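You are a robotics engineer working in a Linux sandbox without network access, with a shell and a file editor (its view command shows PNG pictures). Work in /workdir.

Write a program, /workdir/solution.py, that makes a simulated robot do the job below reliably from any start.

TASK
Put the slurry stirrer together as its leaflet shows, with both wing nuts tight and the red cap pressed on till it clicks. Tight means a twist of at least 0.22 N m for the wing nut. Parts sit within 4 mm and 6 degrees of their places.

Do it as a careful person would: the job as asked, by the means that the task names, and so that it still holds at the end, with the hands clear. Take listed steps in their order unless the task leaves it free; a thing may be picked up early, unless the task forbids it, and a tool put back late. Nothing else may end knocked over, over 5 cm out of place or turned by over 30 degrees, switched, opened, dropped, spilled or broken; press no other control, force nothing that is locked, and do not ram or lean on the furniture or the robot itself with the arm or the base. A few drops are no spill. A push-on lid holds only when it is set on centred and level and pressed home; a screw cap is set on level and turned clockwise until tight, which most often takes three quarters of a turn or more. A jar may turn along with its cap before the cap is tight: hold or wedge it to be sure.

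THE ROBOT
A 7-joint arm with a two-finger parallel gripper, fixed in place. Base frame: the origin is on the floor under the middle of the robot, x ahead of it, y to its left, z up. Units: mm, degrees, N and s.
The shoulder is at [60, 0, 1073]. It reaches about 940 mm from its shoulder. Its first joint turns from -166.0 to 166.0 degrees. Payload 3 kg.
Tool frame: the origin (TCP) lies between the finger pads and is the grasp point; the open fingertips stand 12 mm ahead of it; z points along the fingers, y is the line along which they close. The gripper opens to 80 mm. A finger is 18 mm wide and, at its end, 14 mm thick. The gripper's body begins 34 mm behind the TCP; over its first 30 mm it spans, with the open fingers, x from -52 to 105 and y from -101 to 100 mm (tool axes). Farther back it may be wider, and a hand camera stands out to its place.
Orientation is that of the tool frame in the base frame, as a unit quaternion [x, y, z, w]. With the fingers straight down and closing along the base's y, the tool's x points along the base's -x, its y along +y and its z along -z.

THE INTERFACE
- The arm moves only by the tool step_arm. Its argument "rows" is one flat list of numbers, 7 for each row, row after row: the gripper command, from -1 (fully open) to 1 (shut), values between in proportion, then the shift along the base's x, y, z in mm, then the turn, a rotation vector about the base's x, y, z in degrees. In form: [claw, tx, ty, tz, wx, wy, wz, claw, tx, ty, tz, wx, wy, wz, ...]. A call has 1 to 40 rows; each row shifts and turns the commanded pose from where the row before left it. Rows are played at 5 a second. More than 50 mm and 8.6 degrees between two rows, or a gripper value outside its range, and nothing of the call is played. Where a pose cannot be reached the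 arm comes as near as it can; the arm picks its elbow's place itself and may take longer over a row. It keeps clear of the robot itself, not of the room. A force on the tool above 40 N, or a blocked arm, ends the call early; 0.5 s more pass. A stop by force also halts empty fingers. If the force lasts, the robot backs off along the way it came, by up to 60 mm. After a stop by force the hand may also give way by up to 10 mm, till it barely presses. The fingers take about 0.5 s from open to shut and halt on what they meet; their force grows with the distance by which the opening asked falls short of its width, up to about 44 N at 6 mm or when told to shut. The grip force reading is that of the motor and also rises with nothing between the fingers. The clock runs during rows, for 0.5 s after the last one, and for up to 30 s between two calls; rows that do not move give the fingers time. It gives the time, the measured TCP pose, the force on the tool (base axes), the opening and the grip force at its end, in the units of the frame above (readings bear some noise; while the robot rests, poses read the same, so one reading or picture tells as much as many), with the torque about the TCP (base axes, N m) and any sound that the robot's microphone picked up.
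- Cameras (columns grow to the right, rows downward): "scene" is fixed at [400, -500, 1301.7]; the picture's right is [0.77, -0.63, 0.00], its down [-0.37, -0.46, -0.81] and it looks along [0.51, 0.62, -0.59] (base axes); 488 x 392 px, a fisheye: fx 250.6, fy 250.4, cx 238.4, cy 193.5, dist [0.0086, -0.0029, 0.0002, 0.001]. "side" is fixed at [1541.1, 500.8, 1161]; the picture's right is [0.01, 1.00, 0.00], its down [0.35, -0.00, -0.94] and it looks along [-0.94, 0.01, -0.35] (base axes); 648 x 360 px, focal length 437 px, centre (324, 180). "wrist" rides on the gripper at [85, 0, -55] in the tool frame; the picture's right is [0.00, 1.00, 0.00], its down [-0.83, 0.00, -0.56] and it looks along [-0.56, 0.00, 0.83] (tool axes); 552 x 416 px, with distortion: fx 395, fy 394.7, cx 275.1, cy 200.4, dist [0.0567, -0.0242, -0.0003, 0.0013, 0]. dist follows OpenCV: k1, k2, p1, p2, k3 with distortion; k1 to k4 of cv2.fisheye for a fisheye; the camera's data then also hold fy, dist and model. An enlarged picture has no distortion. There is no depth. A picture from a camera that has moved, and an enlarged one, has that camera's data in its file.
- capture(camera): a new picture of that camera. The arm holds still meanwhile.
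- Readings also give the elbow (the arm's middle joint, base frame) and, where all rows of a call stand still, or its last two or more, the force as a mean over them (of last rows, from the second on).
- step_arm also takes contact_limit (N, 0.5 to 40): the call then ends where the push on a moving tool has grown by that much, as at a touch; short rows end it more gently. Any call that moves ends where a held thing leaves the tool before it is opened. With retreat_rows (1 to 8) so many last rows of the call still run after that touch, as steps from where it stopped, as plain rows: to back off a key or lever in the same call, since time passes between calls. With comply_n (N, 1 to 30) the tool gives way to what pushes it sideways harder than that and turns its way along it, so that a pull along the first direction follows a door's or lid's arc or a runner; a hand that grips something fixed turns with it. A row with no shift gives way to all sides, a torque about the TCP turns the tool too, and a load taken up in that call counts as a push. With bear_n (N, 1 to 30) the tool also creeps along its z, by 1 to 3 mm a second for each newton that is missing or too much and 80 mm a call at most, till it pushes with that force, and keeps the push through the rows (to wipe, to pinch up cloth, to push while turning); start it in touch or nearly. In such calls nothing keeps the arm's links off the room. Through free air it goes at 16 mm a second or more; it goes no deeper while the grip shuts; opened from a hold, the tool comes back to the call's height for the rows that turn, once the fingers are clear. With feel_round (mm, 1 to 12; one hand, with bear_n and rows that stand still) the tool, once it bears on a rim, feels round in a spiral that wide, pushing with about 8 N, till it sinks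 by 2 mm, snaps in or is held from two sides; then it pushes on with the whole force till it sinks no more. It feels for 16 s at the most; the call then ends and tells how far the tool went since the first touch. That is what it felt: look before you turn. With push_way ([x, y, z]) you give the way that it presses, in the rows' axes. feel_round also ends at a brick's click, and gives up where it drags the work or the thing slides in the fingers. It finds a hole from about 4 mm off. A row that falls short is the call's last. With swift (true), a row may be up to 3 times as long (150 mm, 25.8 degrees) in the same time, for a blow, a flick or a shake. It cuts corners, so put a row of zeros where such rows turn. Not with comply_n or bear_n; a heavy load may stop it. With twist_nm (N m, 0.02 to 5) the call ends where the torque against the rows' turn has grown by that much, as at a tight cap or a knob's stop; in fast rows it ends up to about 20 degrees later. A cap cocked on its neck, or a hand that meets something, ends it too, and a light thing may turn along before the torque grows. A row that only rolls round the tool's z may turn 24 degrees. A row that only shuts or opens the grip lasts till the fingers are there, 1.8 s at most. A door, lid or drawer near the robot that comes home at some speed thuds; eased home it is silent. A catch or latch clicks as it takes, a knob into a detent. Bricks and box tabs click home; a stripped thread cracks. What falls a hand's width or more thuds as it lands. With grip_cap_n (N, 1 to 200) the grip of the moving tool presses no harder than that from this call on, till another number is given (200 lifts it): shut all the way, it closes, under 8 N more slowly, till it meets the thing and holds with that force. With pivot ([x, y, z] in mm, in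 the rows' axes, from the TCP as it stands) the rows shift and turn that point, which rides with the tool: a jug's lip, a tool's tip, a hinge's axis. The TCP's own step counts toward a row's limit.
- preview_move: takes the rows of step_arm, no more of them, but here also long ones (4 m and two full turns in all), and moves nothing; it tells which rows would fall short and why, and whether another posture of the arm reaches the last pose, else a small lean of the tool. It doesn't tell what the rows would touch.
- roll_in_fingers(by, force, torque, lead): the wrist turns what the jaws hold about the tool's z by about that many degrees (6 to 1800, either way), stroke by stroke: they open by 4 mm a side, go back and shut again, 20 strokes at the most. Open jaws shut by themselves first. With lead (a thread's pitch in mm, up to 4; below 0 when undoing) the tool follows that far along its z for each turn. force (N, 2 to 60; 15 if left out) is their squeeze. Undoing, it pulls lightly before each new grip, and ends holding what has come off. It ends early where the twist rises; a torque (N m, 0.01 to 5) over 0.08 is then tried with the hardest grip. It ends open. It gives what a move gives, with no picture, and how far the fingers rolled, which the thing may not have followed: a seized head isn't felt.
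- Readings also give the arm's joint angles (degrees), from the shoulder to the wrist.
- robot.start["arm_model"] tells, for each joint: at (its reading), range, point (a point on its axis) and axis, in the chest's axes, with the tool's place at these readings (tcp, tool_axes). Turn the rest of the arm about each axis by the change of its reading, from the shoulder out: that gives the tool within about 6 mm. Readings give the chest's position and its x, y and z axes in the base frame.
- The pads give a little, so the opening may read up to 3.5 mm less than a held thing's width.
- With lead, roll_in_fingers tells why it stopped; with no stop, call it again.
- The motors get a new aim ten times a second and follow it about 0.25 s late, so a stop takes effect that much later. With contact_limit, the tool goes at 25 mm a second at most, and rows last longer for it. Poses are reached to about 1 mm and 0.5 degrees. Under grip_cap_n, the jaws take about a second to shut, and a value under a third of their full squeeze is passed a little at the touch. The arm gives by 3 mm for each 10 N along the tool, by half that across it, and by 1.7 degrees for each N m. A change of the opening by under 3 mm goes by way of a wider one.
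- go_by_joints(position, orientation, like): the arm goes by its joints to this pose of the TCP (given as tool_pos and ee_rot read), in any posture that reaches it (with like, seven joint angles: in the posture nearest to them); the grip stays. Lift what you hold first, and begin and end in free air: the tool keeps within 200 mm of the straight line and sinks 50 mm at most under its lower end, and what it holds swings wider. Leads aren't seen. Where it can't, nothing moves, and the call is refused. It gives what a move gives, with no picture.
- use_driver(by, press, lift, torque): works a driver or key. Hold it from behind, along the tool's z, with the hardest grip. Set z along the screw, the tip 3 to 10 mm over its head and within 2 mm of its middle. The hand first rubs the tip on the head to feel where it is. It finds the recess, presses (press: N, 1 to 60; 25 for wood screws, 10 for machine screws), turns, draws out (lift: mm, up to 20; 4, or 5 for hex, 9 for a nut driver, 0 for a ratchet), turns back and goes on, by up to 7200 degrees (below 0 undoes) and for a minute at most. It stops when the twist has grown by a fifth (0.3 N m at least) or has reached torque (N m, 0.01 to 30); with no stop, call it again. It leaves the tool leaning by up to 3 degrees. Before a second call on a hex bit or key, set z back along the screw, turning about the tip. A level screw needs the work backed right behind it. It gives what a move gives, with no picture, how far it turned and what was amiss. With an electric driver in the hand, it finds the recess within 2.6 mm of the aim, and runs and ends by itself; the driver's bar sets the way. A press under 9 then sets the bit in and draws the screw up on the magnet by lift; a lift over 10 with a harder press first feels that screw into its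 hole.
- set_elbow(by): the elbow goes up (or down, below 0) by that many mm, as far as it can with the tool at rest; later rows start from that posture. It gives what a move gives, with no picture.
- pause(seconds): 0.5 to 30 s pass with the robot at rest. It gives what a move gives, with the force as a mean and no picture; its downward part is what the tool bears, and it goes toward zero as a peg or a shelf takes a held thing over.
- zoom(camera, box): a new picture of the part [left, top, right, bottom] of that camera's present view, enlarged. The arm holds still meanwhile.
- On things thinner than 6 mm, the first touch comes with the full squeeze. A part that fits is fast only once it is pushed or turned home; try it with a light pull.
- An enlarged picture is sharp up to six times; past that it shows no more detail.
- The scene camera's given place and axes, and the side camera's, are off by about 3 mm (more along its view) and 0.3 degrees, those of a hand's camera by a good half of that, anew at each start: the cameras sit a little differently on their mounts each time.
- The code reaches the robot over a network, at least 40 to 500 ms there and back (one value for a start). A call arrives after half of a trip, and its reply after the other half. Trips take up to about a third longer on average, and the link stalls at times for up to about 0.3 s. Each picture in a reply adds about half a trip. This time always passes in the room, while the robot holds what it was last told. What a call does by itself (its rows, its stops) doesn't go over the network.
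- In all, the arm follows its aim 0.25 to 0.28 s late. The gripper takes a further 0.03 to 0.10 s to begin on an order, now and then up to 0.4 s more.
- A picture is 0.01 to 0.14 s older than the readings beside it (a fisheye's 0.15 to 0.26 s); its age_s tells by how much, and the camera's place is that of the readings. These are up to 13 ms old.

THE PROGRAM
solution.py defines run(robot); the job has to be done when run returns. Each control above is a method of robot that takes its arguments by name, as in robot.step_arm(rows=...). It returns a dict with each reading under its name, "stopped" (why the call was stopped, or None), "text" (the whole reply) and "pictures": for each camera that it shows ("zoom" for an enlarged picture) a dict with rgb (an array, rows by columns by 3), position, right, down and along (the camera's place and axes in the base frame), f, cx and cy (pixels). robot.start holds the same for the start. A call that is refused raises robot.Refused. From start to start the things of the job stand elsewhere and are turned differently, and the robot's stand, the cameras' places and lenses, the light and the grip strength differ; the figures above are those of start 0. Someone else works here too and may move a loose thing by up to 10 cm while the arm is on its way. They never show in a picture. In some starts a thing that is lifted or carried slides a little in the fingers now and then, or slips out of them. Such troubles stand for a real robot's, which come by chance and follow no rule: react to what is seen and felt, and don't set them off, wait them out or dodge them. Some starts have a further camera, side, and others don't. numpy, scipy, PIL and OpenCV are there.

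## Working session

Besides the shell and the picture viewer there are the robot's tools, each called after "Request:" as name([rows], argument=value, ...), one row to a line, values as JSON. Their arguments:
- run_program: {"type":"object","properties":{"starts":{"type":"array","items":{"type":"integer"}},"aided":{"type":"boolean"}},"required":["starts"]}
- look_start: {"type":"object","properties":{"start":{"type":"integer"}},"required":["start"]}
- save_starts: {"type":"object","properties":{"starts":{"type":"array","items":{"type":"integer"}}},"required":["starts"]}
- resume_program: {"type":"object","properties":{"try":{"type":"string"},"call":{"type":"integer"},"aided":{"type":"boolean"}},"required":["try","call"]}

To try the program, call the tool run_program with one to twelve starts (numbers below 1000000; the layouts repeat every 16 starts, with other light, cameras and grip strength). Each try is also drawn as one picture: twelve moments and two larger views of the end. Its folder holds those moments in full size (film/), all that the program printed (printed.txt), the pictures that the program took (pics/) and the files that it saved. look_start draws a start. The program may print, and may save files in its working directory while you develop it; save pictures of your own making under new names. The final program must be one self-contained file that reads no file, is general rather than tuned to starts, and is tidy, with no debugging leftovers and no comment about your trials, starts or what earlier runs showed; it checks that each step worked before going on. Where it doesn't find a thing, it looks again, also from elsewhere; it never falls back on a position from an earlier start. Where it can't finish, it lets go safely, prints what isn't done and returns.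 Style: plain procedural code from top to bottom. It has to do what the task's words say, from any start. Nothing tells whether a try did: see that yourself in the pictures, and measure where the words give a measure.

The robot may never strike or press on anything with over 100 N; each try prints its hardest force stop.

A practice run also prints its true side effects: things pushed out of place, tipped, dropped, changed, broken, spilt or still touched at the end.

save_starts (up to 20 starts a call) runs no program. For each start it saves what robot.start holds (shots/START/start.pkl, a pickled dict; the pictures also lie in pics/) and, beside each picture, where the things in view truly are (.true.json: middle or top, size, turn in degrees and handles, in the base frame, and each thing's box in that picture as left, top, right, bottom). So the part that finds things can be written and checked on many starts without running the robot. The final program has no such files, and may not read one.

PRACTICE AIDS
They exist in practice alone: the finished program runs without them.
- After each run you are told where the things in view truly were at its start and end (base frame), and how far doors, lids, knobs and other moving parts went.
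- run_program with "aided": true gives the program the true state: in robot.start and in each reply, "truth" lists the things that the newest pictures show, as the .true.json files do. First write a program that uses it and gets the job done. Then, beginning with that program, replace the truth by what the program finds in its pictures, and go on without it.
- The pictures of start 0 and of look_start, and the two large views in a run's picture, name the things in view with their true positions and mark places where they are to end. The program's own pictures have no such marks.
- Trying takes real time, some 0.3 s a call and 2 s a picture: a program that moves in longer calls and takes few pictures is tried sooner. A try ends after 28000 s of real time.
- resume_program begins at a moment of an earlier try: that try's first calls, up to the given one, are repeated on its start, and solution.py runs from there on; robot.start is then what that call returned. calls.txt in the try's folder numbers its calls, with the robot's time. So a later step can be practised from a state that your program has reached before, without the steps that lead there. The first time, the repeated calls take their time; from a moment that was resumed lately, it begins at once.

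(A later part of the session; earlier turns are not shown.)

```bash
cd /workdir && cat dev/p4_arm.py dev/p6_plan.py
```

```text
# ---------------------------------------------------------------- the hand's shape, and the room it needs

DOWN, EMPTY, UPPER_ARM, FOREARM = turn(y=180), 1.5, 327, 393
MOUNT = shift(85, 0, -55) @ turn(y=-34.2) @ turn(z=90)
PALM = np.concatenate([surface([block(-20, 20, -101, 101, -60, -34), block(-26, 26, -101, 101, -100, -60),
                                block(-53, -22, -17, 17, -86, -47),
                                fin([(26, -102), (90, -88), (110, -71), (96, -50), (72, -65), (26, -88)], 28, 0)], 5),
                       surface([lathe([(0, -270), (55, -270), (55, -100), (0, -100)], sides=24)], 12)])
KNUCKLE = surface([lathe([(0, -65), (45, -48), (65, 0), (45, 48), (0, 65)], sides=16)], 15)
CELL, CELLS, MARGINS = 2.0, 1200, (2, 5, 9, 15, 25, 45)


@functools.cache
def fingers(width):
    solids = [block(-9, 9, 0, 14, -6, 12), fin([(7, -6), (12, -34), (27, -34), (27, -22), (16, -6)], 22, 90)]
    solids = [apply(shift(y=width / 2), solid) for solid in solids]
    return build(solids + [apply(turn(z=180), solid) for solid in solids], 4)


def knuckle(tool):
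    """Where the arm's sixth joint is for a pose of the hand."""
    axis = tool[:3, 2]
    wrist = tool[:3, 3] - 207 * axis
    reach = wrist - SHOULDER
    return wrist - 88 * unit(reach - axis * (reach @ axis))


def body(tool):
    return np.concatenate([apply(tool, PALM), KNUCKLE + knuckle(tool)])


def cells(points):
    return tuple(np.clip(points[:, :2] / CELL + CELLS / 2, 0, CELLS - 1).astype(int).T)


def middles(indices):
    """The points on the board's level in the middle of the given cells."""
    return np.insert((np.add(indices, 0.5) - CELLS / 2) * CELL, 2, STATE['floor'], axis=-1)


def relief(points, margins=MARGINS):
    """Height maps over the given points, grown by each of the margins."""
    heights = np.zeros((CELLS, CELLS), np.float32)
    np.maximum.at(heights, cells(points), points[:, 2])
    discs = [cv2.getStructuringElement(cv2.MORPH_ELLIPSE, (2 * round(m / CELL) + 1,) * 2) for m in margins]
    return {margin: cv2.dilate(heights, disc) + margin for margin, disc in zip(margins, discs)}


def clearance(points, maps):
    """The widest margin by which all the points stay over a relief; 0 if they touch it."""
    where = cells(points)
    return max((margin for margin, heights in maps.items() if (points[:, 2] > heights[where]).all()), default=0)


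def obstacles(without=None, offset=0):
    """The relief of all that stands on the table."""
    known = [apply(pose, KIT[name]['model']['points']) for name, pose in STATE['poses'].items() if name != without]
    return relief(np.concatenate([STATE['clutter'] + offset, *known]))


def roll(tool):
    """How far the last joint is from the middle of its range."""
    return attitude(tool)[2] - bearing(tool[:3, 3] - SHOULDER) - 45


def attitude(tool):
    """The hand's lean (about x and y) and its heading, counted so that the last joint needn't pass its stop."""
    lean = unit(np.array([tool[1, 2], -tool[0, 2], 0])) * angle(-UP, tool[:3, 2])
    middle = bearing(tool[:3, 3] - SHOULDER) + 45 + STATE['overrun']
    return np.array([lean[0], lean[1], middle + wrap(bearing(-(turn(*-lean) @ tool)[:3, 0]) - middle)])


def strain(tool):
    """From 0 for an easy pose to 1 and more at the ends of the arm's reach and of its wrist's bend and roll."""
    reach = knuckle(tool) - SHOULDER
    stretch, outward = np.linalg.norm(reach), unit(reach * [1, 1, 0])
    corner = np.arccos(np.clip((stretch ** 2 + FOREARM ** 2 - UPPER_ARM ** 2) / (2 * stretch * FOREARM), -1, 1))
    bend = np.degrees(np.arcsin(reach[2] / stretch) - corner - np.arctan2(tool[2, 2], tool[:3, 2] @ outward))
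    return max(0, (stretch - 660) / 58, (300 - stretch) / 70, (20 - bend) / 28, (abs(roll(tool)) - 110) / 72) ** 2


# ---------------------------------------------------------------- moving and looking


def note(reply):
    """Keeps a reply's readings. The hand's pose is corrected by what the camera's pose last told of it."""
    reading = shift(*reply['tool_pos'])
    reading[:3, :3] = Rotation.from_quat(reply['ee_rot']).as_matrix()
    tool = turn(*STATE['bias'][3:]) @ reading
    tool[:3, 3] = reading[:3, 3] + STATE['bias'][:3]
    STATE.update(reply=reply, tool=tool, overrun=0, heard=STATE['heard'] + reply['text'].partition('heard')[2])
    if abs(roll(tool)) > 160:
        STATE['overrun'] = 25 * np.sign(-45 - reply['joint angles'][6])
    return reply


def difference(goal, pose):
    return np.r_[goal[:3, 3] - pose[:3, 3], rotvec(goal @ inv(pose))]


def play(steps, **limits):
    """Plays steps (shift and turn) with the present grip; gives the last reply."""
    for first in range(0, len(steps), 40):
        rows = [float(number) for step in steps[first:first + 40] for number in (STATE['claw'], *step)]
        reply = note(STATE['robot'].step_arm(rows=rows, **limits))
        if reply['stopped'] or 'heard' in reply['text']: print('   >', reply['stopped'], '|', reply['text'].partition('heard')[2][:60].split('\n')[0], reply['ft_force'], reply['grip_width'])  # DEV
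        if STATE['held'] and reply['grip_width'] < EMPTY:
            STATE['held'] = None
            raise Trouble('it slipped out of the fingers')
        if reply['stopped']:
            break
    return STATE['reply']


def between(start, goal, stride=45, sweep=8):
    """Poses from start to goal, at most stride mm and sweep degrees apart."""
    first, change = attitude(start), attitude(goal) - attitude(start)
    way = goal[:3, 3] - start[:3, 3]
    count = 1 + int(max(np.linalg.norm(way) / stride, (np.linalg.norm(change[:2]) + abs(change[2])) / sweep))
    return [shift(*(start[:3, 3] + way * s)) @ turn(*(first + change * s)[:2]) @ turn(z=first[2] + change[2] * s) @ DOWN
            for s in np.linspace(0, 1, count + 1)]


def steps_through(poses, stride=45, sweep=8):
    path = [pose for start, goal in zip(poses, poses[1:]) for pose in between(start, goal, stride, sweep)[1:]]
    return [difference(after, before) for before, after in zip(poses[:1] + path, path)]


def move(*goals):
    """Goes through free air by way of the given poses."""
    if play(steps_through([STATE['tool'], *goals]) + [STILL])['stopped']:
        raise Trouble('a move was cut short: ' + STATE['reply']['stopped'])


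def settle(goal, within=0.4):
    """Comes to a pose as exactly as the arm can."""
    for _ in range(4):
        if np.abs(difference(goal, STATE['tool'])).max() < within:
            break
        move(goal)


def feel_to(goal, limit=5):
    """Goes straight to a pose, or until something is touched; gives how far over that pose the hand then is."""
    play(steps_through([STATE['tool'], goal], stride=4), contact_limit=limit)
    return STATE['tool'][2, 3] - goal[2, 3]


def unwind():
    """Brings the shoulder joint back in line with the hand, high over the table, if it has drifted round."""
    joints, azimuth = STATE['reply']['joint angles'], bearing(apply(STATE['tool'], -207 * UP) - SHOULDER)
    if abs(joints[0] - azimuth) > 55:
        move(shift(z=max(0, STATE['floor'] + 340 - STATE['tool'][2, 3])) @ STATE['tool'])
        with contextlib.suppress(STATE['robot'].Refused):
            note(STATE['robot'].go_by_joints(position=STATE['reply']['tool_pos'], orientation=STATE['reply']['ee_rot'],
                                             like=[azimuth, 10, 0, joints[3], 0, joints[5], -45 - roll(STATE['tool'])]))
        print('unwound', joints, STATE['reply']['joint angles'])  # DEV


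def crossing(route, maps):
    """The hand's pose and those of a route, raised to the lowest level at which the hand and its load pass clear."""
    route, load = [STATE['tool'], *route], [fingers(round(STATE['reply']['grip_width']))['points']]
    if STATE['held']:
        load.append(apply(STATE['grip'], KIT[STATE['held']]['model']['points'][::3]))
    for height in max(route[0][2, 3], route[-1][2, 3]) + np.arange(0, 400, 15):
        raised = [shift(z=height - pose[2, 3]) @ pose for pose in route]
        swept = ((points, need) for ends in zip(raised, raised[1:]) for pose in between(*ends, stride=15)
                 for points, need in ((body(pose), 15), (apply(pose, np.concatenate(load)), 9)))
        if all(points[:, 2].min() > STATE['floor'] + 35 and clearance(points, maps) >= need for points, need in swept):
            break
    return raised


def lower_to(goal, limit, slack):
    """Feels its way down to a pose, with a second and firmer try if it is stopped more than slack short of it."""
    if all(feel_to(goal, force) > slack for force in (limit, limit + 5)):
        raise Trouble('the hand met something on its way down')


def travel(goal):
    """Goes up, across and down to a pose, no higher than what stands in the way calls for."""
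    unwind()
    raised = crossing([goal], obstacles())
    if goal[2, 3] > STATE['floor'] + 250 or raised[-1][2, 3] < goal[2, 3] + 1:
        move(*raised, goal)
    else:
        move(*raised)
        lower_to(goal, 7, 5)


def in_reach(*goals):
    """Whether the arm can go down to each of the poses in turn."""
    route = [STATE['tool']] + [shift(z=rise) @ goal for goal in goals for rise in (120, 0, 120)]
    rows = [float(number) for step in steps_through(route[:-1], 150, 30) for number in (STATE['claw'], *step)]
    with contextlib.suppress(STATE['robot'].Refused):
        text = STATE['robot'].preview_move(rows=rows)['text']
        if 'short' in text: print('   preview', [attitude(goal).round() for goal in goals], len(rows) // 7, text[:150])  # DEV
        return 'short' not in text
    print('   preview refused')  # DEV
    return False


def jaws(width=None, squeeze=200):
    """Opens the jaws to a width, or shuts them with no more than the given force."""
    STATE['claw'] = 1.0 if width is None else 1 - min(width, 80) / 40
    return play([STILL], grip_cap_n=squeeze)['grip_width']


def look(points=None, margin=10):
    """A view from the hand's camera, enlarged round the given points if there are any."""
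    lens = STATE['robot'].start['pictures']['wrist']
    size = np.array(lens['rgb'].shape[1::-1])
    low, high = np.zeros(2), size
    if points is not None:
        seen = apply(inv(STATE['tool'] @ STATE['mount']), points)
        places = np.clip(seen[:, :2] / np.maximum(seen[:, 2:], 10) * lens['f'] + [lens['cx'], lens['cy']], 0, size)
        span = np.ptp(places, axis=0) + 2 * margin * lens['f'] / max(seen[:, 2].mean(), 30)
        half = size / 2 * np.clip((span / size).max(), 1 / 6, 1)
        middle = np.clip((places.min(0) + places.max(0)) / 2, half, size - half)
        low, high = middle - half, middle + half
    picture = STATE['robot'].zoom(camera='wrist', box=[round(edge) for edge in (*low, *high)])['pictures']['zoom']
    camera = shift(*picture['position'])
    camera[:3, :3] = Rotation.from_matrix(np.c_[picture['right'], picture['down'], picture['along']]).as_matrix()
    STATE['bias'] += difference(camera @ inv(MOUNT), STATE['tool'])
    width = note(STATE['reply'])['grip_width']
    return make_view(picture, STATE['tool'], width)


def screened(target, camera, maps):
    """Whether something in the relief stands between the camera and a target."""
    ray = camera[:3, 3] - target
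    return clearance(target + np.arange(30, np.linalg.norm(ray), 3)[:, None] * unit(ray), maps) < 5


def go_and_face(target, distance, sight=-UP, lowest=0, other=None):
    """Takes the camera to where it faces the target from that distance, as nearly along sight as reach and room allow.

    The hand stays over lowest, and the line of sight differs clearly from other. Tells whether there is such a pose.
    """
    maps, now, options = obstacles(), attitude(STATE['tool']), []
    for heading in range(0, 360, 15):
        for pitch in (50, 34, 22, 10, 0, -12, -22):
            tool = turn(z=heading) @ DOWN @ turn(y=pitch)
            camera = tool @ MOUNT
            tool = shift(*(target - camera[:3, 2] * distance - camera[:3, 3])) @ tool
            cost = angle(camera[:3, 2], sight) + 50 * strain(tool) + 0.05 * abs(attitude(tool)[2] - now[2])
            if strain(tool) < 0.8 and abs(roll(tool)) < 150 and (other is None or angle(camera[:3, 2], other) > 20):
                options.append((cost + 0.2 * abs(pitch) + 25 * screened(target, tool @ MOUNT, maps), tool))
    for _, tool in sorted(options, key=lambda option: option[0]):
        points = np.concatenate([body(tool), apply(tool, fingers(80)['points'])])
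        if points[:, 2].min() > lowest and clearance(points, maps) >= 25:
            travel(tool)
            if STATE['claw'] > -1 and not STATE['held']:
                jaws(80)
            return True
    return False


# ---------------------------------------------------------------- choosing holds and places

SPARE, DOUBTS = 14, (0, 3, 6, 9, 12)


def burden(tool, width, maps):
    """What speaks against a pose of the hand with its jaws that far open: infinite if it cannot be had."""
    hand = body(tool)
    if strain(tool) > 0.97 or hand[:, 2].min() < STATE['floor'] + 3:
        return np.inf
    room, finger_room = clearance(hand, maps), clearance(apply(tool, fingers(round(width))['points']), maps)
    if not room or not finger_room:
        return np.inf
    return 120 / room + 30 / finger_room + 30 * strain(tool)


def pinches(name):
    """Holds of last resort, across a part's middle along any level line that the jaws can span."""
    points, found = KIT[name]['model']['points'], []
    for line in level(*ANY[:12]) @ STATE['poses'][name][:3, :3]:
        along = (points - points.mean(0)) @ line
        if np.ptp(along) < 55:
            found.append((points.mean(0) + line * (along.min() + along.max()) / 2, 6, [line], np.ptp(along), 0, 120))
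    return found


def holds(name, maps):
    """The ways to take a part as it lies, the best first: (cost, the part's pose in the hand, width)."""
    pose = STATE['poses'][name]
    points = apply(pose, KIT[name]['model']['points'])
    own, found = relief(points, (2,)), []
    for point, ahead, lines, width, askew, cost in KIT[name]['holds'] + pinches(name):
        tips = fingers(round(width + SPARE))['points']
        for line, side, lean in itertools.product(lines, (1, -1), np.arange(-180, 180, 7.5)):
            square = pose @ shift(*point) @ swing([0, 1, 0], side * line) @ turn(y=lean)
            if square[2, 2] > -0.6:
                continue
            slope = np.degrees(np.arcsin(square[2, 1]))
            for ease in {0} | ({min(askew, abs(slope)) * share for share in (0.5, 1)} if abs(slope) > 6 else {0}):
                axis = square[:3, :3].T @ unit(np.cross(UP, square[:3, 1]))
                tool = square @ turn(*axis * ease * np.sign(slope)) @ shift(z=-ahead)
                ends = apply(tool, tips)
                ground = np.where(STATE['board'][cells(ends)] > 0, STATE['floor'], points[:, 2].min())
                ground = np.maximum(ground + 1.5, np.minimum(maps[2][cells(ends)] + 0.1, points[:, 2].min() + 4))
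                rise = max(0, (ground - ends[:, 2]).max())
                tool = shift(z=rise) @ tool
                if rise < 8 and clearance(apply(tool, np.concatenate([tips, PALM])), own):
                    again = sum(angle(tool[:3, 0], old[:3, 0]) + angle(tool[:3, 2], old[:3, 2]) < 25
                                for old in STATE['failed'])
                    total = cost + burden(tool, width + SPARE, maps) + 0.3 * angle(tool[:3, 2], -UP) + 0.3 * ease
                    found.append((total + rise + 40 * again, inv(tool) @ pose, width))
    return sorted((hold for hold in found if hold[0] < np.inf), key=lambda hold: hold[0])


def seat_of(name, heading=0, base=None):
    """The pose in which a part is to be let go; base is the pose of the part that it goes on."""
    under, tip, depth, _ = KIT[name]['seat']
    base = STATE['poses'][under] if base is None else base
    return shift(*(apply(base, tip) - depth * UP)) @ turn(z=bearing(base[:3, 0]) + heading)


def best_seat(name, grip, width, maps):
    """The cost of putting a part on with this grip, and the best heading for it."""
    lean = angle(grip[:3, 2], -UP)
    options = [(np.inf, 0)]
    if lean < (9 if 'nut' in name else 26):
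        for heading in KIT[name]['seat'][3]:
            tools = [seat_of(name, heading - a) @ inv(grip) for a in (range(0, 181, 45) if 'nut' in name else [0])]
            if 'nut' not in name or 75 < roll(tools[0]) <= 105:
                cost = max(burden(tool, width + SPARE, maps) for tool in tools)
                options.append((cost + 0.3 * lean + 0.01 * abs(roll(tools[0])), heading))
    return min(options)


def free_spots(maps):
    """The spots on the board with the most room round them, and how much that is."""
    room = CELL * cv2.distanceTransform(np.uint8(maps[2] < STATE['floor']), cv2.DIST_L2, 5)
    room, spots = np.float32(np.minimum(room, STATE['board'] + 10) * (STATE['board'] > 25)), []
    room = np.minimum(room, 0.5 * room + cv2.GaussianBlur(room, (0, 0), 60 / CELL))
    while len(spots) < 8 and room.max() > 30:
        row, column = np.unravel_index(room.argmax(), room.shape)
        spots.append((middles([row, column]), room.max()))
        cv2.circle(room, (int(column), int(row)), round(70 / CELL), 0, -1)
    return spots


@functools.cache
def tumbles(name):
    """Directions of a part that may point up as it is let go, and for each how badly it then comes to rest."""
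    points = KIT[name]['model']['points']
    corners = points[ConvexHull(points).vertices] - points.mean(0)
    tilts = np.radians(np.arange(8, 180, 8))
    ups = starts = np.r_[[UP], lathe(zip(np.sin(tilts), np.cos(tilts)), sides=24).reshape(-1, 3)]
    for _ in range(150):
        lowest = corners[(ups @ corners.T).argmin(1)]
        ups = unit(ups + 0.02 * unit(lowest - ups * (lowest * ups).sum(1, keepdims=True)))
    tilt, fall = np.degrees(np.arccos(np.clip([ups[:, 2], (ups * starts).sum(1)], -1, 1)))
    near = starts @ starts.T > 0.97
    return starts, 1.5 * near @ tilt / near.sum(1) + 0.8 * fall


def rests_for(name, grip, width):
    """The few best poses, over the origin, in which a part can be let go from a grip; each with its cost."""
    model, tips, found = KIT[name]['model'], apply(inv(grip), fingers(round(width + SPARE))['points']), []
    ups, costs = tumbles(name)
    leans = np.degrees(np.arccos(np.clip(-ups @ grip[2, :3], -1, 1)))
    drops = np.maximum((ups @ model['points'][::5].T).min(1) - (ups @ tips.T).min(1), 0)
    costs = costs + 0.3 * leans + 5 * drops + sum(30 * (ups @ up > 0.95) for up in STATE['tried'])
    for index in np.argsort(costs):
        if leans[index] < 54 and drops[index] < 8 and all(pose[2, :3] @ ups[index] < 0.97 for _, pose in found):
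            found.append((costs[index], laid(model, ups[index])))
            if len(found) == 5:
                break
    return found


def best_rest(name, grip, width, maps, spots, bound=400):
    """The cost of setting a part down with this grip so that it ends as upright as can be, and the pose for that.

    There is no pose if it would cost more than bound.
    """
    best, points = (bound, None), KIT[name]['model']['points'][::9]
    picked = STATE['tool'] if STATE['held'] else STATE['taken'] @ inv(grip)
    for rest_cost, pose in rests_for(name, grip, width):
        for heading in range(0, 360, 30) if rest_cost + 20 < best[0] else ():
            twist = abs(wrap(attitude(turn(z=heading) @ pose @ inv(grip))[2] - attitude(picked)[2]))
            for spot, _ in spots:
                goal = shift(*spot) @ turn(z=heading) @ pose
                cost = rest_cost + 0.04 * (np.linalg.norm((spot - picked[:3, 3])[:2]) + twist)
                if pose[2, 2] < 0.5:
                    cost += 0.2 * angle(goal[:2, 2], (SHOULDER - spot)[:2])
                if cost + 12 < best[0] and STATE['board'][cells(apply(goal, points))].min() > 8:
                    cost += 400 / max(clearance(apply(goal, points), maps), 0.1)
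                    cost += burden(goal @ inv(grip), width + SPARE, maps) if cost < best[0] else 0
                    best = min(best, (cost, goal), key=lambda option: option[0])
    return best


def plans(name, maps):
    """Holds with which a part can be put on or else be set down better, the best first: (cost, grip, width, goal)."""
    options, spots = [], free_spots(maps)
    for cost, grip, width in holds(name, maps):
        onward, heading = best_seat(name, grip, width, maps)
        if onward < np.inf:
            options.append((cost + onward, grip, width, seat_of(name, heading)))
        else:
            bound = sorted([option[0] for option in options] + [500] * 4)[3] - cost - 30
            onward, goal = best_rest(name, grip, width, maps, spots, bound) if bound > 20 else (0, None)
            options += [] if goal is None else [(cost + onward + 30, grip, width, goal)]
        if sum(option[0] < cost + 8 for option in options) > 8:
            break
    return sorted(options, key=lambda option: option[0])[:15]


def choose_hold(name):
    """The part's pose in the hand and its width there, for the best hold that the arm reaches; None if there is none.

    Edges are mapped a little too wide, so where room is short the nearest clutter is taken to be that much farther.
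    """
    pose = STATE['poses'][name]
    STATE['taken'] = pose
    offsets = (STATE['clutter'] - pose[:3, 3]) * [1, 1, 0]
    away = unit(offsets[np.linalg.norm(offsets, axis=1) < 90].sum(0))
    options = []
    unwind()
    for doubt in DOUBTS:
        options += [(cost + 12 * doubt, *plan) for cost, *plan in plans(name, obstacles(name, doubt * away))]
        options.sort(key=lambda option: option[0])
        while options and (options[0][0] < 150 + 12 * doubt or doubt == DOUBTS[-1]):
            total = options[0][0]  # DEV
            _, grip, width, goal = options.pop(0)
            if in_reach(pose @ inv(grip), goal @ inv(grip)):
                print(name, 'hold', width, inv(grip)[:3, 3].round(), 'cost', total, 'doubt', doubt, 'pick', attitude(pose @ inv(grip)).round(), 'place', attitude(goal @ inv(grip)).round(), 'at', apply(inv(STATE['poses']['stand']), goal[:3, 3]).round(), 'tilt', round(angle(goal[:3, 2], UP)))  # DEV
                STATE['goal'] = goal  # DEV
                return grip, width
    return None


def choose_drag(name):
    """A pose of the shut fingers behind a part, or else pressed on its top, and a stroke that takes it to more room."""
    maps, points = obstacles(name), apply(STATE['poses'][name], KIT[name]['model']['points'])
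    own, middle, options = relief(points, (2,)), points.mean(0), []

    def room(stroke):
        inside = STATE['board'][cells(points + stroke)]
        return (sum(np.sqrt(clearance(points + share * stroke, maps)) for share in (0.25, 0.5, 0.75, 1))
                + 0.2 * np.minimum(inside, 30).mean()) * (np.median(inside) > 10)

    stroke = max(60 * np.array(level(*ANY)), key=room)
    offsets = [0.6 * (point - middle) - back * stroke for point in points[::len(points) // 30] for back in (0, 0.45)]
    for offset, heading, pitch in itertools.product(offsets, ANY[::2], (-30, 0, 30)):
        tool = shift(*middle + offset) @ turn(z=heading) @ DOWN @ turn(y=pitch) @ shift(9 * np.sign(pitch), 0, -12)
        tips = apply(tool, fingers(0)['points'])
        here, ahead = ((own[2][cells(tips + share * stroke)] - tips[:, 2]).max() for share in (0, 0.35))
        rise = max(here + 1, STATE['floor'] + 3 - tips[:, 2].min())
        catch = np.clip(ahead - rise, 0, 25)
        tool = shift(z=rise if catch > 6 else here - 6) @ tool
        cost = max(burden(shift(*share * stroke) @ tool, 0, maps) for share in (0, 1))
        if cost < np.inf and (catch > 6 or rise < here + 2) and clearance(apply(tool, PALM), own):
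            options.append((cost - 3 * catch + 0.5 * abs(np.cross(offset, unit(stroke))[2]) + 0.2 * abs(pitch), tool))
    for _, tool in sorted(options, key=lambda option: option[0])[:10]:
        if room(stroke) > 8 and in_reach(tool, shift(*stroke) @ tool):
            return tool, stroke
    raise Trouble('there is no room to take hold of it')
```

```bash
cd /workdir && cat dev/p5_find.py; cat dev/x_run.py dev/x_log.py dev/x_drop.py dev/mk.sh dev/tr.sh dev/ev.sh dev/ls.sh dev/mkres.py dev/mkexp.py
```

```text
# ---------------------------------------------------------------- finding things

TABLE_GUESS, HEADROOM = 750, 290
PLYWOOD, BOARD, WORKTOP = np.array([1.16, 1.06, 0.78]), (42, 10, 0.15, 0.55), (28, 32, 0.2, 1)


def covered(view, shapes):
    """Where the shapes show in a view."""
    mask = np.zeros(view['rgb'].shape[:2], np.uint8)
    for shape, frame in shapes:
        for face in pixels(view, apply(frame, shape['faces'][:, :4])):
            cv2.fillConvexPoly(mask, face.astype(np.int32), 1)
    return cv2.dilate(mask, np.ones((7, 7))) > 0


def coloured(view, middle, leeway, least, most):
    """Where a view has a hue near the given one, and a saturation from least to most."""
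    hue, saturation, value = cv2.split(cv2.cvtColor(np.float32(view['rgb'] * STATE['gains'] / 255), cv2.COLOR_RGB2HSV))
    bright = value > (0.1 if least else 0.25)
    return (abs(wrap(hue - middle)) <= leeway) & (saturation >= least) & (saturation <= most) & bright


def on_level(view, places, height):
    """The points at a height that show at the given places of a view."""
    camera = camera_of(view)
    rays = np.insert((places - view['centre']) / view['f'], 2, 1, axis=-1) @ camera[:3, :3].T
    return camera[:3, 3] + rays * (height - camera[2, 3]) / np.minimum(rays[..., 2:], -0.05)


def radius_of(model):
    return np.linalg.norm(np.ptp(model['points'], axis=0)) / 2


def likely_spots(name, views):
    """The spots of the table where the views show a patch of a part's colour and size, the likeliest first."""
    found = []
    for view in views:
        scale = view['f'] / (camera_of(view)[2, 3] - STATE['floor'])
        size, thinnest = radius_of(KIT[name]['model']) * scale, max(round(KIT[name]['thinnest'] * scale), 1)
        mask = np.uint8(coloured(view, *KIT[name]['colour']) & ~covered(view, screens_of(view)))
        mask = cv2.morphologyEx(mask, cv2.MORPH_OPEN, np.ones((thinnest, thinnest)))
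        _, labels, boxes, _ = cv2.connectedComponentsWithStats(mask)
        alone = mask * (boxes[:, 2:4].max(1) < 3.5 * size)[labels]
        merit = np.max([cv2.GaussianBlur(patches, (0, 0), 0.4 * size) - 1.5 * cv2.GaussianBlur(patches, (0, 0), size)
                        for patches in np.float32([0.4 * mask, alone])], axis=0)
        merit *= cv2.GaussianBlur(np.float32(coloured(view, *WORKTOP)), (0, 0), 1.2 * size) ** 2
        for row, column in np.argwhere((merit > 0.002) & (merit == cv2.dilate(merit, np.ones((int(size),) * 2)))):
            found.append((merit[row, column], on_level(view, np.array([column, row]), STATE['floor'] + 10)))
    if 'stand' in STATE['poses']:
        found = [(merit / (1 + (np.linalg.norm(spot - STATE['poses']['stand'][:3, 3]) / 450) ** 6), spot)
                 for merit, spot in found]
    spots = []
    for _, spot in sorted(found, key=lambda item: -item[0]):
        if all(np.linalg.norm(spot - other) > 0.8 * radius_of(KIT[name]['model']) for other in spots):
            spots.append(spot)
    return spots


def laid(model, up):
    """The pose in which a shape rests on the level z = 0, its middle over the origin, with up pointing upward."""
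    points = apply(swing(up, UP), model['points'])
    return shift(*-(points.min(0) + points.max(0))[:2] / 2, -points[:, 2].min()) @ swing(up, UP)


def slide_to_match(name, model, starts, view):
    """Slides each pose over the picture to where its edges and colour fit best; gives the poses, the best first."""
    camera, grid = camera_of(view), np.dstack(np.meshgrid(*(np.arange(count) for count in view['size'])))
    maps = [edge_strength(view, grid, turn(z=heading)[None, :2, 0]) for heading in np.arange(0, 180, 22.5)]
    maps = [cv2.dilate(strength, np.ones((7, 7))) for strength in maps] + [coloured(view, *KIT[name]['colour'])]
    maps = np.pad([cv2.blur(np.float32(layer), (7, 7))[::4, ::4] for layer in maps], ((0, 0), (35, 35), (35, 35)))
    windows = np.lib.stride_tricks.sliding_window_view(maps, (71, 71), (1, 2))
    inside, found = model['points'][::len(model['points']) // 100 + 1], []
    for pose in starts:
        points, normals = visible_edges(model, inv(camera) @ pose, view, 10)
        if len(points) > 10:
            places = np.clip(pixels(view, apply(inv(camera) @ pose, np.r_[points, inside])), 0, view['size'] - 3)
            columns, rows = (places / 4 + 0.5).astype(int).T
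            bins = np.round(np.degrees(np.arctan2(normals[:, 1], normals[:, 0])) / 22.5).astype(int) % 8
            scores = windows[np.r_[bins, [8] * len(inside)], rows, columns]
            scores = scores[:len(points)].mean(0) + 0.3 * scores[len(points):].mean(0)
            slide = 4 * (np.array(np.unravel_index(scores.argmax(), scores.shape))[::-1] - 35)
            middle = apply(inv(camera) @ pose, points.mean(0))
            found.append((scores.max(), shift(*camera[:3, :2] @ slide * middle[2] / view['f']) @ pose))
    return [pose for _, pose in sorted(found, key=lambda item: -item[0])]


def looks_right(name, pose, view):
    """Whether a view shows a part's colours at a pose.

    The cap has a dark hole in its base alone. The grey crank has a dark knob, and lies on something coloured.
    """
    frame, match = inv(camera_of(view)) @ pose, coloured(view, *KIT[name]['colour'])
    shown, hub, knob = (covered(view, [(shape, frame)]) for shape in (KIT[name]['model'], HUB, KNOB))
    if not shown.any() or match[shown].mean() < KIT[name]['share']:
        return False
    if name == 'cap' and abs(pose[2, 2]) > 0.7:
        rings = lathe([(radius, 18 if pose[2, 2] > 0 else 0) for radius in (2, 6)])
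        inner, outer = sample(view['rgb'], pixels(view, apply(frame, rings))).sum(2)
        return (np.percentile(inner, 25) < 0.7 * np.median(outer)) == (pose[2, 2] < 0)
    if name == 'crank':
        around = (cv2.dilate(np.uint8(shown), np.ones((41, 41))) > 0) & ~shown
        return (hub.any() and knob.any() and coloured(view, 0, 180, 0.2, 1)[around].mean() > 0.6
                and np.median(view['rgb'][knob]) < 0.62 * np.percentile(view['rgb'][hub], 80))
    return True


def first_guesses(name, model, spot, view):
    """The poses of a part near a spot that one view makes likely, the best first."""
    tries = []
    for (up, period), height in itertools.product(KIT[name]['rests'], KIT[name].get('heights', [0])):
        headings = range(0, period, 6 if radius_of(model) < 100 else 3)
        place, rest = shift(*spot[:2], STATE['floor'] + height - 3), laid(model, up)
        starts = [place @ turn(z=heading) @ rest for heading in headings]
        tries += [refine(model, pose, [view], (8, 8, 40 if name == 'stand' else 5, 10, 10, 10), [name])
                  for pose in slide_to_match(name, model, starts, view)[:3]]
    return [pose for pose, score in sorted(tries, key=lambda item: -item[1])
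            if score > 0.25 and looks_right(name, pose, view)][:4]


def best_fit(name, model, poses, views):
    """The pose that fits several views best, searched from the given ones by raising and tipping; and its score."""
    best, merit, spread = None, -1, (8, 8, 40 if name == 'stand' else 10, 10, 10, 10)
    for _ in range(4):
        tries = [refine(model, pose, views, spread, [name]) for pose in poses]
        pose, score = max(tries, key=lambda item: item[1] + 0.02 * item[0][2, 2])
        if score < merit + 0.02:
            break
        best, merit = pose, score
        poses = [shift(*unit((camera_of(views[0]) - pose)[:3, 3]) * rise) @ pose for rise in (-10, -5, 5, 10)]
        poses += [pose @ turn(*way * 7) for way in level(0, 90, 180, 270)]
    return best, merit


def examine(name, model, spot):
    """Looks at a spot from two sides; gives the score and the pose of the best fit of a part there."""
    lowest = STATE['floor'] + HEADROOM
    if not go_and_face(spot, 410, lowest=lowest):
        return 0, None
    views = [look([spot], 1.3 * radius_of(model) + 20)]
    poses = first_guesses(name, model, spot, views[0])
    if not poses:
        return 0, None
    points = apply(poses[0], model['points'])
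    if go_and_face(points.mean(0), 420, lowest=lowest, other=camera_of(views[0])[:3, 2]):
        views.append(look(points, 15))
    pose, score = best_fit(name, model, poses, views)
    print(name, 'score', score, 'colour', looks_right(name, pose, views[0]), 'tilt', round(angle(pose[:3, 2], UP)))  # DEV
    return score * looks_right(name, pose, views[0]), pose


def find(name, spots):
    """Looks for a part at one spot after another, until it is beyond doubt; tells whether it was found."""
    solids = KIT[name]['model']['solids']
    if name == 'stand':
        solids = solids + [apply(seat, solid) for part, seat in STATE['seats'].items()
                           for solid in KIT[part]['model']['solids']]
    model, best = build(solids), (0.36, None)
    for spot in spots[:8]:
        best = max(best, examine(name, model, spot), key=lambda item: item[0])
        print('find', name, spot, best[0])  # DEV
        if best[0] > 0.45:
            break
    if best[1] is not None:
        STATE['poses'][name] = best[1]
    return best[1] is not None


def edge_points(views):
    """Points over the table on whatever shows an edge or a pattern in three views, the known parts aside."""
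    first, size = camera_of(views[0]), tuple(views[0]['size'])
    lens = np.c_[np.diag([views[0]['f']] * 2 + [1])[:, :2], [*views[0]['centre'], 1]]
    patterns = []
    for view in views:
        pattern = np.dstack([layer for rgb in view['slopes'] for layer in (rgb.mean(2), rgb[..., 0] - rgb[..., 2])])
        pattern[covered(view, screens_of(view))] = 0
        patterns.append(pattern / (np.linalg.norm(pattern, axis=2, keepdims=True) + 0.03))
    bulk = cv2.blur(np.abs(patterns[0]).sum(2), (7, 7)) + 1e-6
    nearness, costs = np.linspace(1 / 900, 1 / 180, 130), []
    for near in nearness:
        misfit = 0
        for view, pattern in zip(views[1:], patterns[1:]):
            offset = inv(camera_of(view)) @ first
            mapping = lens @ (offset[:3, :3] + np.outer(offset[:3, 3], UP * near)) @ np.linalg.inv(lens)
            moved = cv2.warpPerspective(pattern, mapping, size, flags=cv2.INTER_LINEAR | cv2.WARP_INVERSE_MAP)
            misfit = misfit + cv2.absdiff(moved, patterns[0])
        costs.append(cv2.blur(cv2.transform(misfit, np.ones((1, 4))), (7, 7)) / (2 * bulk))
    costs = np.array(costs)
    best = np.clip(costs.argmin(0), 1, len(nearness) - 2)
    before, here, after = (np.take_along_axis(costs, best[None] + k, 0)[0] for k in (-1, 0, 1))
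    rival = np.where(abs(np.arange(len(nearness))[:, None, None] - best) > 4, costs, 9).min(0)
    fine = best + np.clip(0.5 * (before - after) / np.maximum(before + after - 2 * here, 1e-6), -0.5, 0.5)
    rows, columns = np.nonzero((here < 0.7) & (here < 0.8 * rival) & (bulk > 0.3))
    depth = 1 / np.interp(fine[rows, columns], np.arange(len(nearness)), nearness)
    points = apply(first, np.c_[columns, rows, np.ones(len(rows))] @ np.linalg.inv(lens).T * depth[:, None])
    contrast = np.linalg.norm(np.dstack(views[0]['slopes']), axis=2)
    sharp = (contrast > 0.7 * cv2.dilate(contrast, np.ones((7, 7))))[rows, columns]
    high = points[:, 2] > STATE['floor'] + 18
    gaps = cKDTree(points[high]).query(points[high & sharp], [25, 700], distance_upper_bound=40)[0]
    return points[high & sharp][(gaps < [6, 40]).all(1)]


def map_board(views):
    """Maps how far each cell of the table lies inside the plywood board's outline, taken a little wide."""
    grid = middles(np.dstack(np.mgrid[:CELLS, :CELLS]))
    votes = np.zeros((CELLS, CELLS), np.float32)
    for view in views:
        vote = np.float32(np.where(coloured(view, *BOARD), 1, -1) * ~covered(view, screens_of(view)))
        votes += cv2.remap(vote, np.float32(pixels(view, apply(inv(camera_of(view)), grid))), None, cv2.INTER_NEAREST)
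    plywood = cv2.morphologyEx(np.uint8(votes > 0), cv2.MORPH_OPEN, np.ones((7, 7)))
    patches = cv2.findContours(plywood, cv2.RETR_EXTERNAL, cv2.CHAIN_APPROX_SIMPLE)[0]
    if patches:
        middle, size, heading = cv2.minAreaRect(max(patches, key=cv2.contourArea))
        outline = cv2.boxPoints((middle, np.add(size, 4), heading)).round().astype(np.int32)
        STATE['board'] = CELL * cv2.distanceTransform(cv2.fillConvexPoly(0 * plywood, outline, 1), cv2.DIST_L2, 5)


def overview(target, sight=-UP):
    """Gives three wide views round a target, taken a hand's width apart."""
    if not go_and_face(target, 520, sight, STATE['floor'] + HEADROOM):
        return []
    station, views = STATE['tool'], [look()]
    for way in camera_of(views[0])[:3, :2].T:
        move(shift(*way * 55 * np.sign(way @ (SHOULDER - station[:3, 3]))) @ station)
        views.append(look())
    return views


def find_stand():
    """Finds the stand in the present view, or else by looking round the robot; the parts on it go with it."""
    before = STATE['poses'].get('stand')
    for name in ['stand', *STATE['seats']]:
        STATE['poses'].pop(name, None)
    start = bearing(STATE['tool'][:3, 3] - SHOULDER)
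    if not find('stand', likely_spots('stand', [look()])):
        for change in (0, -35, 35, -70, 70, -105, 105):
            target = apply(turn(z=np.clip(start + change, -140, 140)), [650, 0, STATE['floor']])
            go_and_face(target, 560, lowest=STATE['floor'] + HEADROOM)
            if find('stand', likely_spots('stand', [look()])):
                break
        else:
            raise Trouble('the stand is nowhere to be seen')
    found = STATE['poses']['stand']
    away = found[:3, 3] - SHOULDER if before is None else before[:3, 1]
    put_stand(shift(*found[:3, 3]) @ turn(z=bearing(found[:3, 0] * np.sign(found[:3, 1] @ away))))


def put_stand(pose):
    STATE['floor'] = pose[2, 3]
    STATE['poses'].update({name: pose @ seat for name, seat in STATE['seats'].items()}, stand=pose)


def calibrate():
    """Measures how the camera sits on the hand, and its colour cast, from views of the stand from all sides."""
    stand, views = STATE['poses']['stand'], []
    for heading, slant, distance in ((-80, 30, 300), (0, 52, 260), (80, 30, 300), (170, 20, 280), (30, 0, 230)):
        sight = apply(turn(z=bearing(stand[:3, 3] - SHOULDER) + heading) @ turn(y=-slant), -UP)
        if go_and_face(apply(stand, 50 * UP), distance, sight):
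            views += [look(apply(stand, STAND['points']))]
            views += [look(apply(stand, [[x, 0, 90], [x, 0, STUD_TOP]]), 15) for x in (-POST_X, POST_X)]

    def placed(values, view):
        return inv(view['tool'] @ MOUNT @ nudge(values[6:])) @ stand @ nudge(values)

    values = None
    for chosen in (views[::3], views[::3], views, views):
        values, score = fit(STAND, chosen, placed, (5, 5, 5, 0.01, 0.01, 3, 3, 3, 4, 0.3, 0.3, 0.3),
                            (25, 18, 12, 8, 5, 4, 3, 2), lambda view: screens_of(view, ['stand']), values)
    print('calibrated', values, score)  # DEV
    if score < 0.3:
        raise Trouble('the stand was not where it had been seen')
    STATE['mount'] = MOUNT @ nudge(values[6:])
    put_stand(stand @ nudge(values))


def balance(view):
    """Takes the colour cast from the plywood round the stand."""
    rim = apply(STATE['poses']['stand'], [[x, y, 0] for x in range(-120, 121, 8) for y in (-100, -90, 85)])
    colour = np.median(sample(view['rgb'], pixels(view, apply(inv(camera_of(view)), rim))[None])[0], axis=0)
    STATE['gains'] = np.clip(PLYWOOD * colour.mean() / (colour + 1), 0.8, 1.25)


def survey(names):
    """Finds the named parts, looking from elsewhere for any that are missed, and maps what else stands about."""
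    stand, triples = STATE['poses']['stand'], []
    for name in names:
        STATE['poses'].pop(name, None)
    for slant, places in (((0, 0, -1), ((-120, -80), (-390, -80), (130, -80), (380, -80))),
                          ((0, 0.5, -1), ((250, 60), (0, -220), (-250, 60))),
                          ((0, -0.3, -1), ((-330, -180), (0, 180), (380, -180)))):
        fresh = [overview(apply(stand, [x, y, 0]), stand[:3, :3] @ slant) for x, y in places]
        triples += [views for views in fresh if views]
        if triples and STATE['gains'] is NEUTRAL:
            balance(triples[0][0])
        names = [name for name in names if not find(name, likely_spots(name, sum(fresh, [])))]
        if not names:
            break
    for name in names:
        find(name, apply(stand, [[x, y, PLATE_TOP] for x in (-100, 100) for y in (-50, 50)]))
    map_board(sum(triples, []))
    STATE['clutter'] = np.concatenate([np.zeros((0, 3)), *map(edge_points, triples)])

_run=run
def run(robot):
    try: _run(Logged(robot))
    finally:
        for t in STATE.get('reply',{}).get('truth') or []: print(t)
        dump()

# ---- development logging
import zlib, base64, pickle, sys, time as _time, builtins
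np.set_printoptions(suppress=True,precision=2,linewidth=200)
LOG=[]; SEEN={}; CAP_CALLS=1400; JOINTS=[]
SNAP={}
def print(*a):
    if str(a[0]).startswith(('DONE','The ')) or (len(a)>1 and isinstance(a[1],str) and a[1]=='hold'): SNAP[STATE['robot'].n]=pickle.dumps({k:(np.float16(v) if k=='board' else v) for k,v in STATE.items() if k not in('robot','reply')})
    with open('out.txt','a') as f: f.write('%4d %4.0f '%(getattr(STATE.get('robot'),'n',0),STATE.get('reply',{}).get('time_s',0))+' '.join(('%.2f'%x if isinstance(x,(float,np.floating)) else str(x)) for x in a)+'\n')
class Logged:
    def __init__(s,robot):
        s.robot=robot; s.start=robot.start; s.n=0
        if 'wrist' not in (s.start.get('pictures') or {}): s.start=dict(s.start,pictures=robot.capture(camera='wrist')['pictures'])
    def __getattr__(s,n):
        if n!='Refused': s.n+=1
        if s.n>CAP_CALLS: raise RuntimeError('dev: too many calls')
        return getattr(s.robot,n)
    def step_arm(s,**k):
        if s.n>CAP_CALLS: raise RuntimeError('dev: too many calls')
        s.n+=1; r=s.robot.step_arm(**k); JOINTS.append((s.n,r['time_s'],r['tool_pos'],r['joint angles'],r['elbow'],r['grip_width'],STATE['held'])); return r
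    def zoom(s,**k):
        s.n+=1; r=s.robot.zoom(**k); p=r['pictures']['zoom']
        for t in r.get('truth') or []: SEEN[(t['name'],round(t['centre'][0]/15),round(t['centre'][1]/15))]=t
        f=sys._getframe(1); names=[]
        while f and len(names)<6: names.append(f.f_code.co_name); f=f.f_back
        LOG.append(dict(tag=tuple(n for n in names[1:] if not n.startswith('<')),png=cv2.imencode('.jpg',p['rgb'],[cv2.IMWRITE_JPEG_QUALITY,97,cv2.IMWRITE_JPEG_SAMPLING_FACTOR,cv2.IMWRITE_JPEG_SAMPLING_FACTOR_444])[1],pic={a:b for a,b in p.items() if a!='rgb'},jaws=STATE['reply']['grip_width'],t=STATE['reply']['time_s'],truth=r.get('truth'),
            state={k:(dict(STATE[k]) if isinstance(STATE.get(k),dict) else STATE.get(k)) for k in ('poses','seats','held','grip','mount','floor','gains')},n=s.n))
        return r
def dump():
    pickle.dump(dict(snap={k:zlib.compress(v) for k,v in SNAP.items()},joints=JOINTS,log=LOG,seen=list(SEEN.values()),state={k:v for k,v in STATE.items() if k not in('robot','reply')}),open('data.pkl','wb'))

# ---- development only: lets go of parts at random, to exercise the recovery
import random
DROP={'left':None,'last':None,'done':{}}
_step=Logged.step_arm
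def _dropping(s,**k):
    name=STATE['held']
    if name!=DROP['last']:
        DROP.update(last=name,left=None)
        if name and random.random()<DROP_P.get(name,0) and DROP['done'].get(name,0)<2: DROP['left']=random.randint(1,DROP_ROWS.get(name,45))
    n=len(k['rows'])//7
    if name and DROP['left'] is not None and 'contact_limit' not in k and 'pivot' not in k and n>2:
        if DROP['left']>=n: DROP['left']-=n
        else:
            n=min(max(DROP['left'],1),33); DROP['left']=None; DROP['done'][name]=DROP['done'].get(name,0)+1
            r=np.reshape(k['rows'],(-1,7)).copy(); w=1-(STATE['reply']['grip_width']+8)/40
            r=np.r_[r[:n+1],np.zeros((6,7))]; r[n:n+4,0]=w; r[n+4:,0]=1
            out=_step(s,rows=[float(x) for x in r.ravel()]); print('FORCED DROP',name,apply(inv(STATE['poses']['stand']),out['tool_pos']).round(),out['grip_width']); return out
    return _step(s,**k)
Logged.step_arm=_dropping
DROP_P={'bowl':0.4,'paddle':0.5,'bar':0.4,'first nut':0.4,'second nut':0.4,'crank':0.5,'cap':0.5}
DROP_ROWS={'bowl':14,'paddle':20,'bar':18,'crank':30,'cap':30,'first nut':35,'second nut':35}
#!/bin/sh
# builds solution.py for development: dev/mk.sh [extra files]
cd /workdir; cat dev/p1_geom.py dev/p2_kit.py dev/p3_fit.py dev/p4_arm.py dev/p5_find.py $(ls dev/p6_*.py dev/p7_*.py 2>/dev/null) dev/x_log.py "$@" > solution.py; python3 -c "exec(open('solution.py').read())"
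#!/bin/sh
# troubles only
/workdir/dev/ev.sh $1 ${2:-0} ${3:-9999} | grep -v "DONE\|tighten\|held thing left\|slipped out\| insert \| base \|snap\|cap pressed" | sed 's/ nut / /; s/ cost / c/; s/ tilt 0$//' | cut -c1-${4:-125}
#!/bin/sh
# events only: run, first call, last call
/workdir/dev/ls.sh $1 ${2:-0} ${3:-9999} 165 | grep -v "before the grasp.*score 0.[4-9]\| reached, off\| lifted \| in hand .*score 0.[4-9]\| insert \[0. 0.\] short -\?[012]\.\| unwound\| grasp width\|staging\|crank colour\|calibrated\|inspected.*score 0.[4-9]\|: touch|" | sed 's/ doubt 0//; s/\.00//g; s/\. / /g; s/\.\]/]/g'
#!/bin/sh
# short log: run, first call, last call
/workdir/dev/lg.sh $1 400 | awk -v a=${2:-0} -v b=${3:-9999} '$1>=a && $1<=b' | grep -v "^ *[0-9]* *[0-9]*     [a-z]\| stroke w\| thread push\| thread turned\| > stopped in row [0-9]*: touch|  \| stand \[.*score 0.[5-9]\| base .*score 0.[4-9]\| torque grew" | grep -v " preview \|inspected.*score 0.[01]\|thread pull -[3-9]" | sed 's/  */ /g; s/\[ /[/g; s/ \]/]/g; s/| lowest.*//' | cut -c1-${4:-140}
# mkres.py RUN CALL : builds a solution.py that goes on from a snapshot (DONE / trouble / hold) of an earlier dev run
import pickle,sys,base64,os,zlib
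d=pickle.load(open(f'/workdir/runs/{sys.argv[1]}/data.pkl','rb')); print(sorted(d['snap']))
blob=base64.b64encode(d['snap'][int(sys.argv[2])]).decode(); troubled=len(sys.argv)>3
open('/tmp/x_res.py','w').write(f'''
def run(robot):
    STATE['tried']=[]; STATE.update(pickle.loads(zlib.decompress(base64.b64decode({blob!r})))); STATE['board']=np.float32(STATE['board'])
    STATE['robot']=Logged(robot); note(robot.start); first={troubled}
    try:
        for name in ORDER:
            if name not in STATE['seats']:
                def step(troubled):
                    nonlocal first
                    troubled,first=troubled or first,False
                    return fit_part(name,troubled)
                persist(step, name)
    except Trouble as t: print('Stopping',t)
    finally: dump()
''')
os.system('/workdir/dev/mk.sh /tmp/x_res.py')
# mkexp.py RUN SNAPCALL LOGCALL body.py : builds a solution.py that restores a state and runs body(robot)
import pickle,sys,base64,os,zlib
d=pickle.load(open(f'/workdir/runs/{sys.argv[1]}/data.pkl','rb')); print(sorted(d['snap']))
S=pickle.loads(zlib.decompress(d['snap'][int(sys.argv[2])]))
if int(sys.argv[3]):
    e=max((e for e in d['log'] if e['n']<=int(sys.argv[3])),key=lambda e:e['n']); print('log',e['n'],e['tag']); S.update(e['state'])
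blob=base64.b64encode(zlib.compress(pickle.dumps(S))).decode()
open('/tmp/x_res.py','w').write(open(sys.argv[4]).read()+f'''
def run(robot):
    STATE['tried']=[]; STATE.update(pickle.loads(zlib.decompress(base64.b64decode({blob!r})))); STATE['board']=np.float32(STATE['board'])
    STATE['robot']=Logged(robot); note(robot.start)
    try: experiment()
    except Trouble as t: print('Stopping',t)
    finally: dump()
''')
os.system('/workdir/dev/mk.sh /tmp/x_res.py')
```

```bash
cd /workdir && ls runs | tail -75 | tr '\n' ' '; echo; cat dev/lg.sh; cat dev/off.py; cat dev/t_show.py; df -h /workdir | tail -1; nproc
```

```text
016_start27 016_start29 016_start30 017_start1 018_start6 018_start7 019_start7 020_start7 021_start32 021_start33 021_start35 021_start37 021_start41 021_start42 021_start43 021_start46 022_start42 023_start32 024_start32 025_start32 025_start33 025_start37 025_start42 026_start32 026_start33 026_start37 026_start42 027_start34 027_start36 027_start38 027_start40 028_start34 029_start44 029_start45 029_start47 029_start48 029_start49 029_start56 030_start56 031_start64 031_start66 031_start67 031_start68 031_start70 031_start71 032_start80 032_start81 032_start83 032_start85 032_start90 032_start94 033_start90 034_start90 035_start100 035_start103 035_start108 035_start98 036_start103 037_start100 038_start103 039_start103 040_start200 040_start201 040_start202 040_start203 040_start204 040_start205 040_start206 040_start207 040_start208 040_start209 040_start210 040_start211 041_start205 041_start210 
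#!/bin/sh
grep -v " find \| colour \|^ *[0-9]* *[0-9]* {" /workdir/runs/$1/out.txt | sed 's/; the commanded pose.*|/|/; s/the force on the tool changed by as much as was asked/touch/; s/| tool_pos.*//' | cut -c1-${2:-170}
"""Offline helpers: load(n) -> data with views."""
import pickle,sys,time,os
sys.path.insert(0,'/workdir')
for f in ('p1_geom','p2_kit','p3_fit','p4_arm','p5_find','p6_plan'):
    if os.path.exists(f'/workdir/dev/{f}.py'): exec(compile(open(f'/workdir/dev/{f}.py').read(),f,'exec'))
np.set_printoptions(suppress=True,precision=2,linewidth=200)
STATE.update(tried=[],overrun=0,mount=MOUNT,held=None,poses={},clutter=np.zeros((0,3)),bias=np.zeros(6))
def view_of(e):
    p=dict(e['pic']); p['rgb']=cv2.imdecode(e['png'],1)
    c=shift(*p['position']); c[:3,:3]=Rotation.from_matrix(np.c_[p['right'],p['down'],p['along']]).as_matrix()
    v=make_view(p,c@inv(MOUNT),e['jaws']); v['raw']=p['rgb']; v['tag']=e['tag']; return v
def load(n): return pickle.load(open(f'/workdir/data/{n}.pkl','rb'))
def sheet(ims,cols,out,scale=1):
    ims=[cv2.resize(np.ascontiguousarray(i).astype(np.uint8),None,fx=scale,fy=scale,interpolation=cv2.INTER_AREA) for i in ims]
    h=max(i.shape[0] for i in ims); w=max(i.shape[1] for i in ims); rows=-(-len(ims)//cols)
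    M=np.zeros((rows*h,cols*w,3),np.uint8)
    for k,i in enumerate(ims):
        if i.ndim==2: i=np.dstack([i]*3)
        M[k//cols*h:k//cols*h+i.shape[0],k%cols*w:k%cols*w+i.shape[1]]=i
    cv2.imwrite('/workdir/v/'+out,M[...,::-1])
def draw(v,model,pose,im=None,col=(0,255,255)):
    im=v['raw'].copy() if im is None else im
    P=inv(camera_of(v))@pose; pts,_=visible_edges(model,P,v,4)
    for u in pixels(v,apply(P,pts)): cv2.circle(im,(int(round(u[0])),int(round(u[1]))),1,col,-1)
    return im
def label(im,t): cv2.putText(im,t,(4,30),0,1.0,(255,255,0),2); return im
def restore(e):
    STATE.update({k:(dict(v) if isinstance(v,dict) else v) for k,v in e['state'].items()})
def run_data(r): return pickle.load(open(f'/workdir/runs/{r}/data.pkl','rb'))
def snap(d,n):
    import zlib
    STATE.update(pickle.loads(zlib.decompress(d['snap'][n]))); STATE['board']=np.float32(STATE['board'])
def clmap(out='cl.png'):
    S=STATE['poses']['stand']; C=apply(inv(S),STATE['clutter']); im=np.zeros((600,1200,3),np.uint8)
    B=apply(inv(S),middles(np.argwhere((STATE['board']>0)&(STATE['board']<3))))
    for q in B: cv2.circle(im,(int(500+q[0]),int(280-q[1])),0,(90,90,90),-1)
    for q in C[np.argsort(C[:,2])]:
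        cv2.circle(im,(int(500+q[0]),int(280-q[1])),1,tuple(int(c) for c in cv2.applyColorMap(np.uint8([[np.clip(q[2]*1.2,0,255)]]),cv2.COLORMAP_JET)[0,0]),-1)
    for k,p in STATE['poses'].items():
        for q in apply(inv(S)@p,KIT[k]['model']['points'][::7]): cv2.circle(im,(int(500+q[0]),int(280-q[1])),0,(255,255,255),-1)
    cv2.imwrite('/workdir/v/'+out,im)
# t_show.py out cols scale RUN:call[:name] ...   draws the logged zooms with all known models
exec(open('/workdir/dev/off.py').read())
ims=[]; cache={}
for a in sys.argv[4:]:
    r,n=a.split(':')[:2]
    if r not in cache: cache[r]=run_data(r)
    e=min(cache[r]['log'],key=lambda e:abs(e['n']-int(n))); restore(e); v=view_of(e); im=v['raw'].copy()
    P=dict(STATE['poses'])
    if STATE['held']: P[STATE['held']]=v['tool']@STATE['grip']
    for k in a.split(':')[2:]:
        if k in P: draw(v,KIT[k]['model'],P[k],im)
    ims.append(label(im,'%s:%d %s'%(r[-2:],e['n'],e['tag'][0][:9])))
sheet(ims,int(sys.argv[2]),sys.argv[1],float(sys.argv[3]))
/dev/vda        252G  6.7G   75G   9% /
2
```

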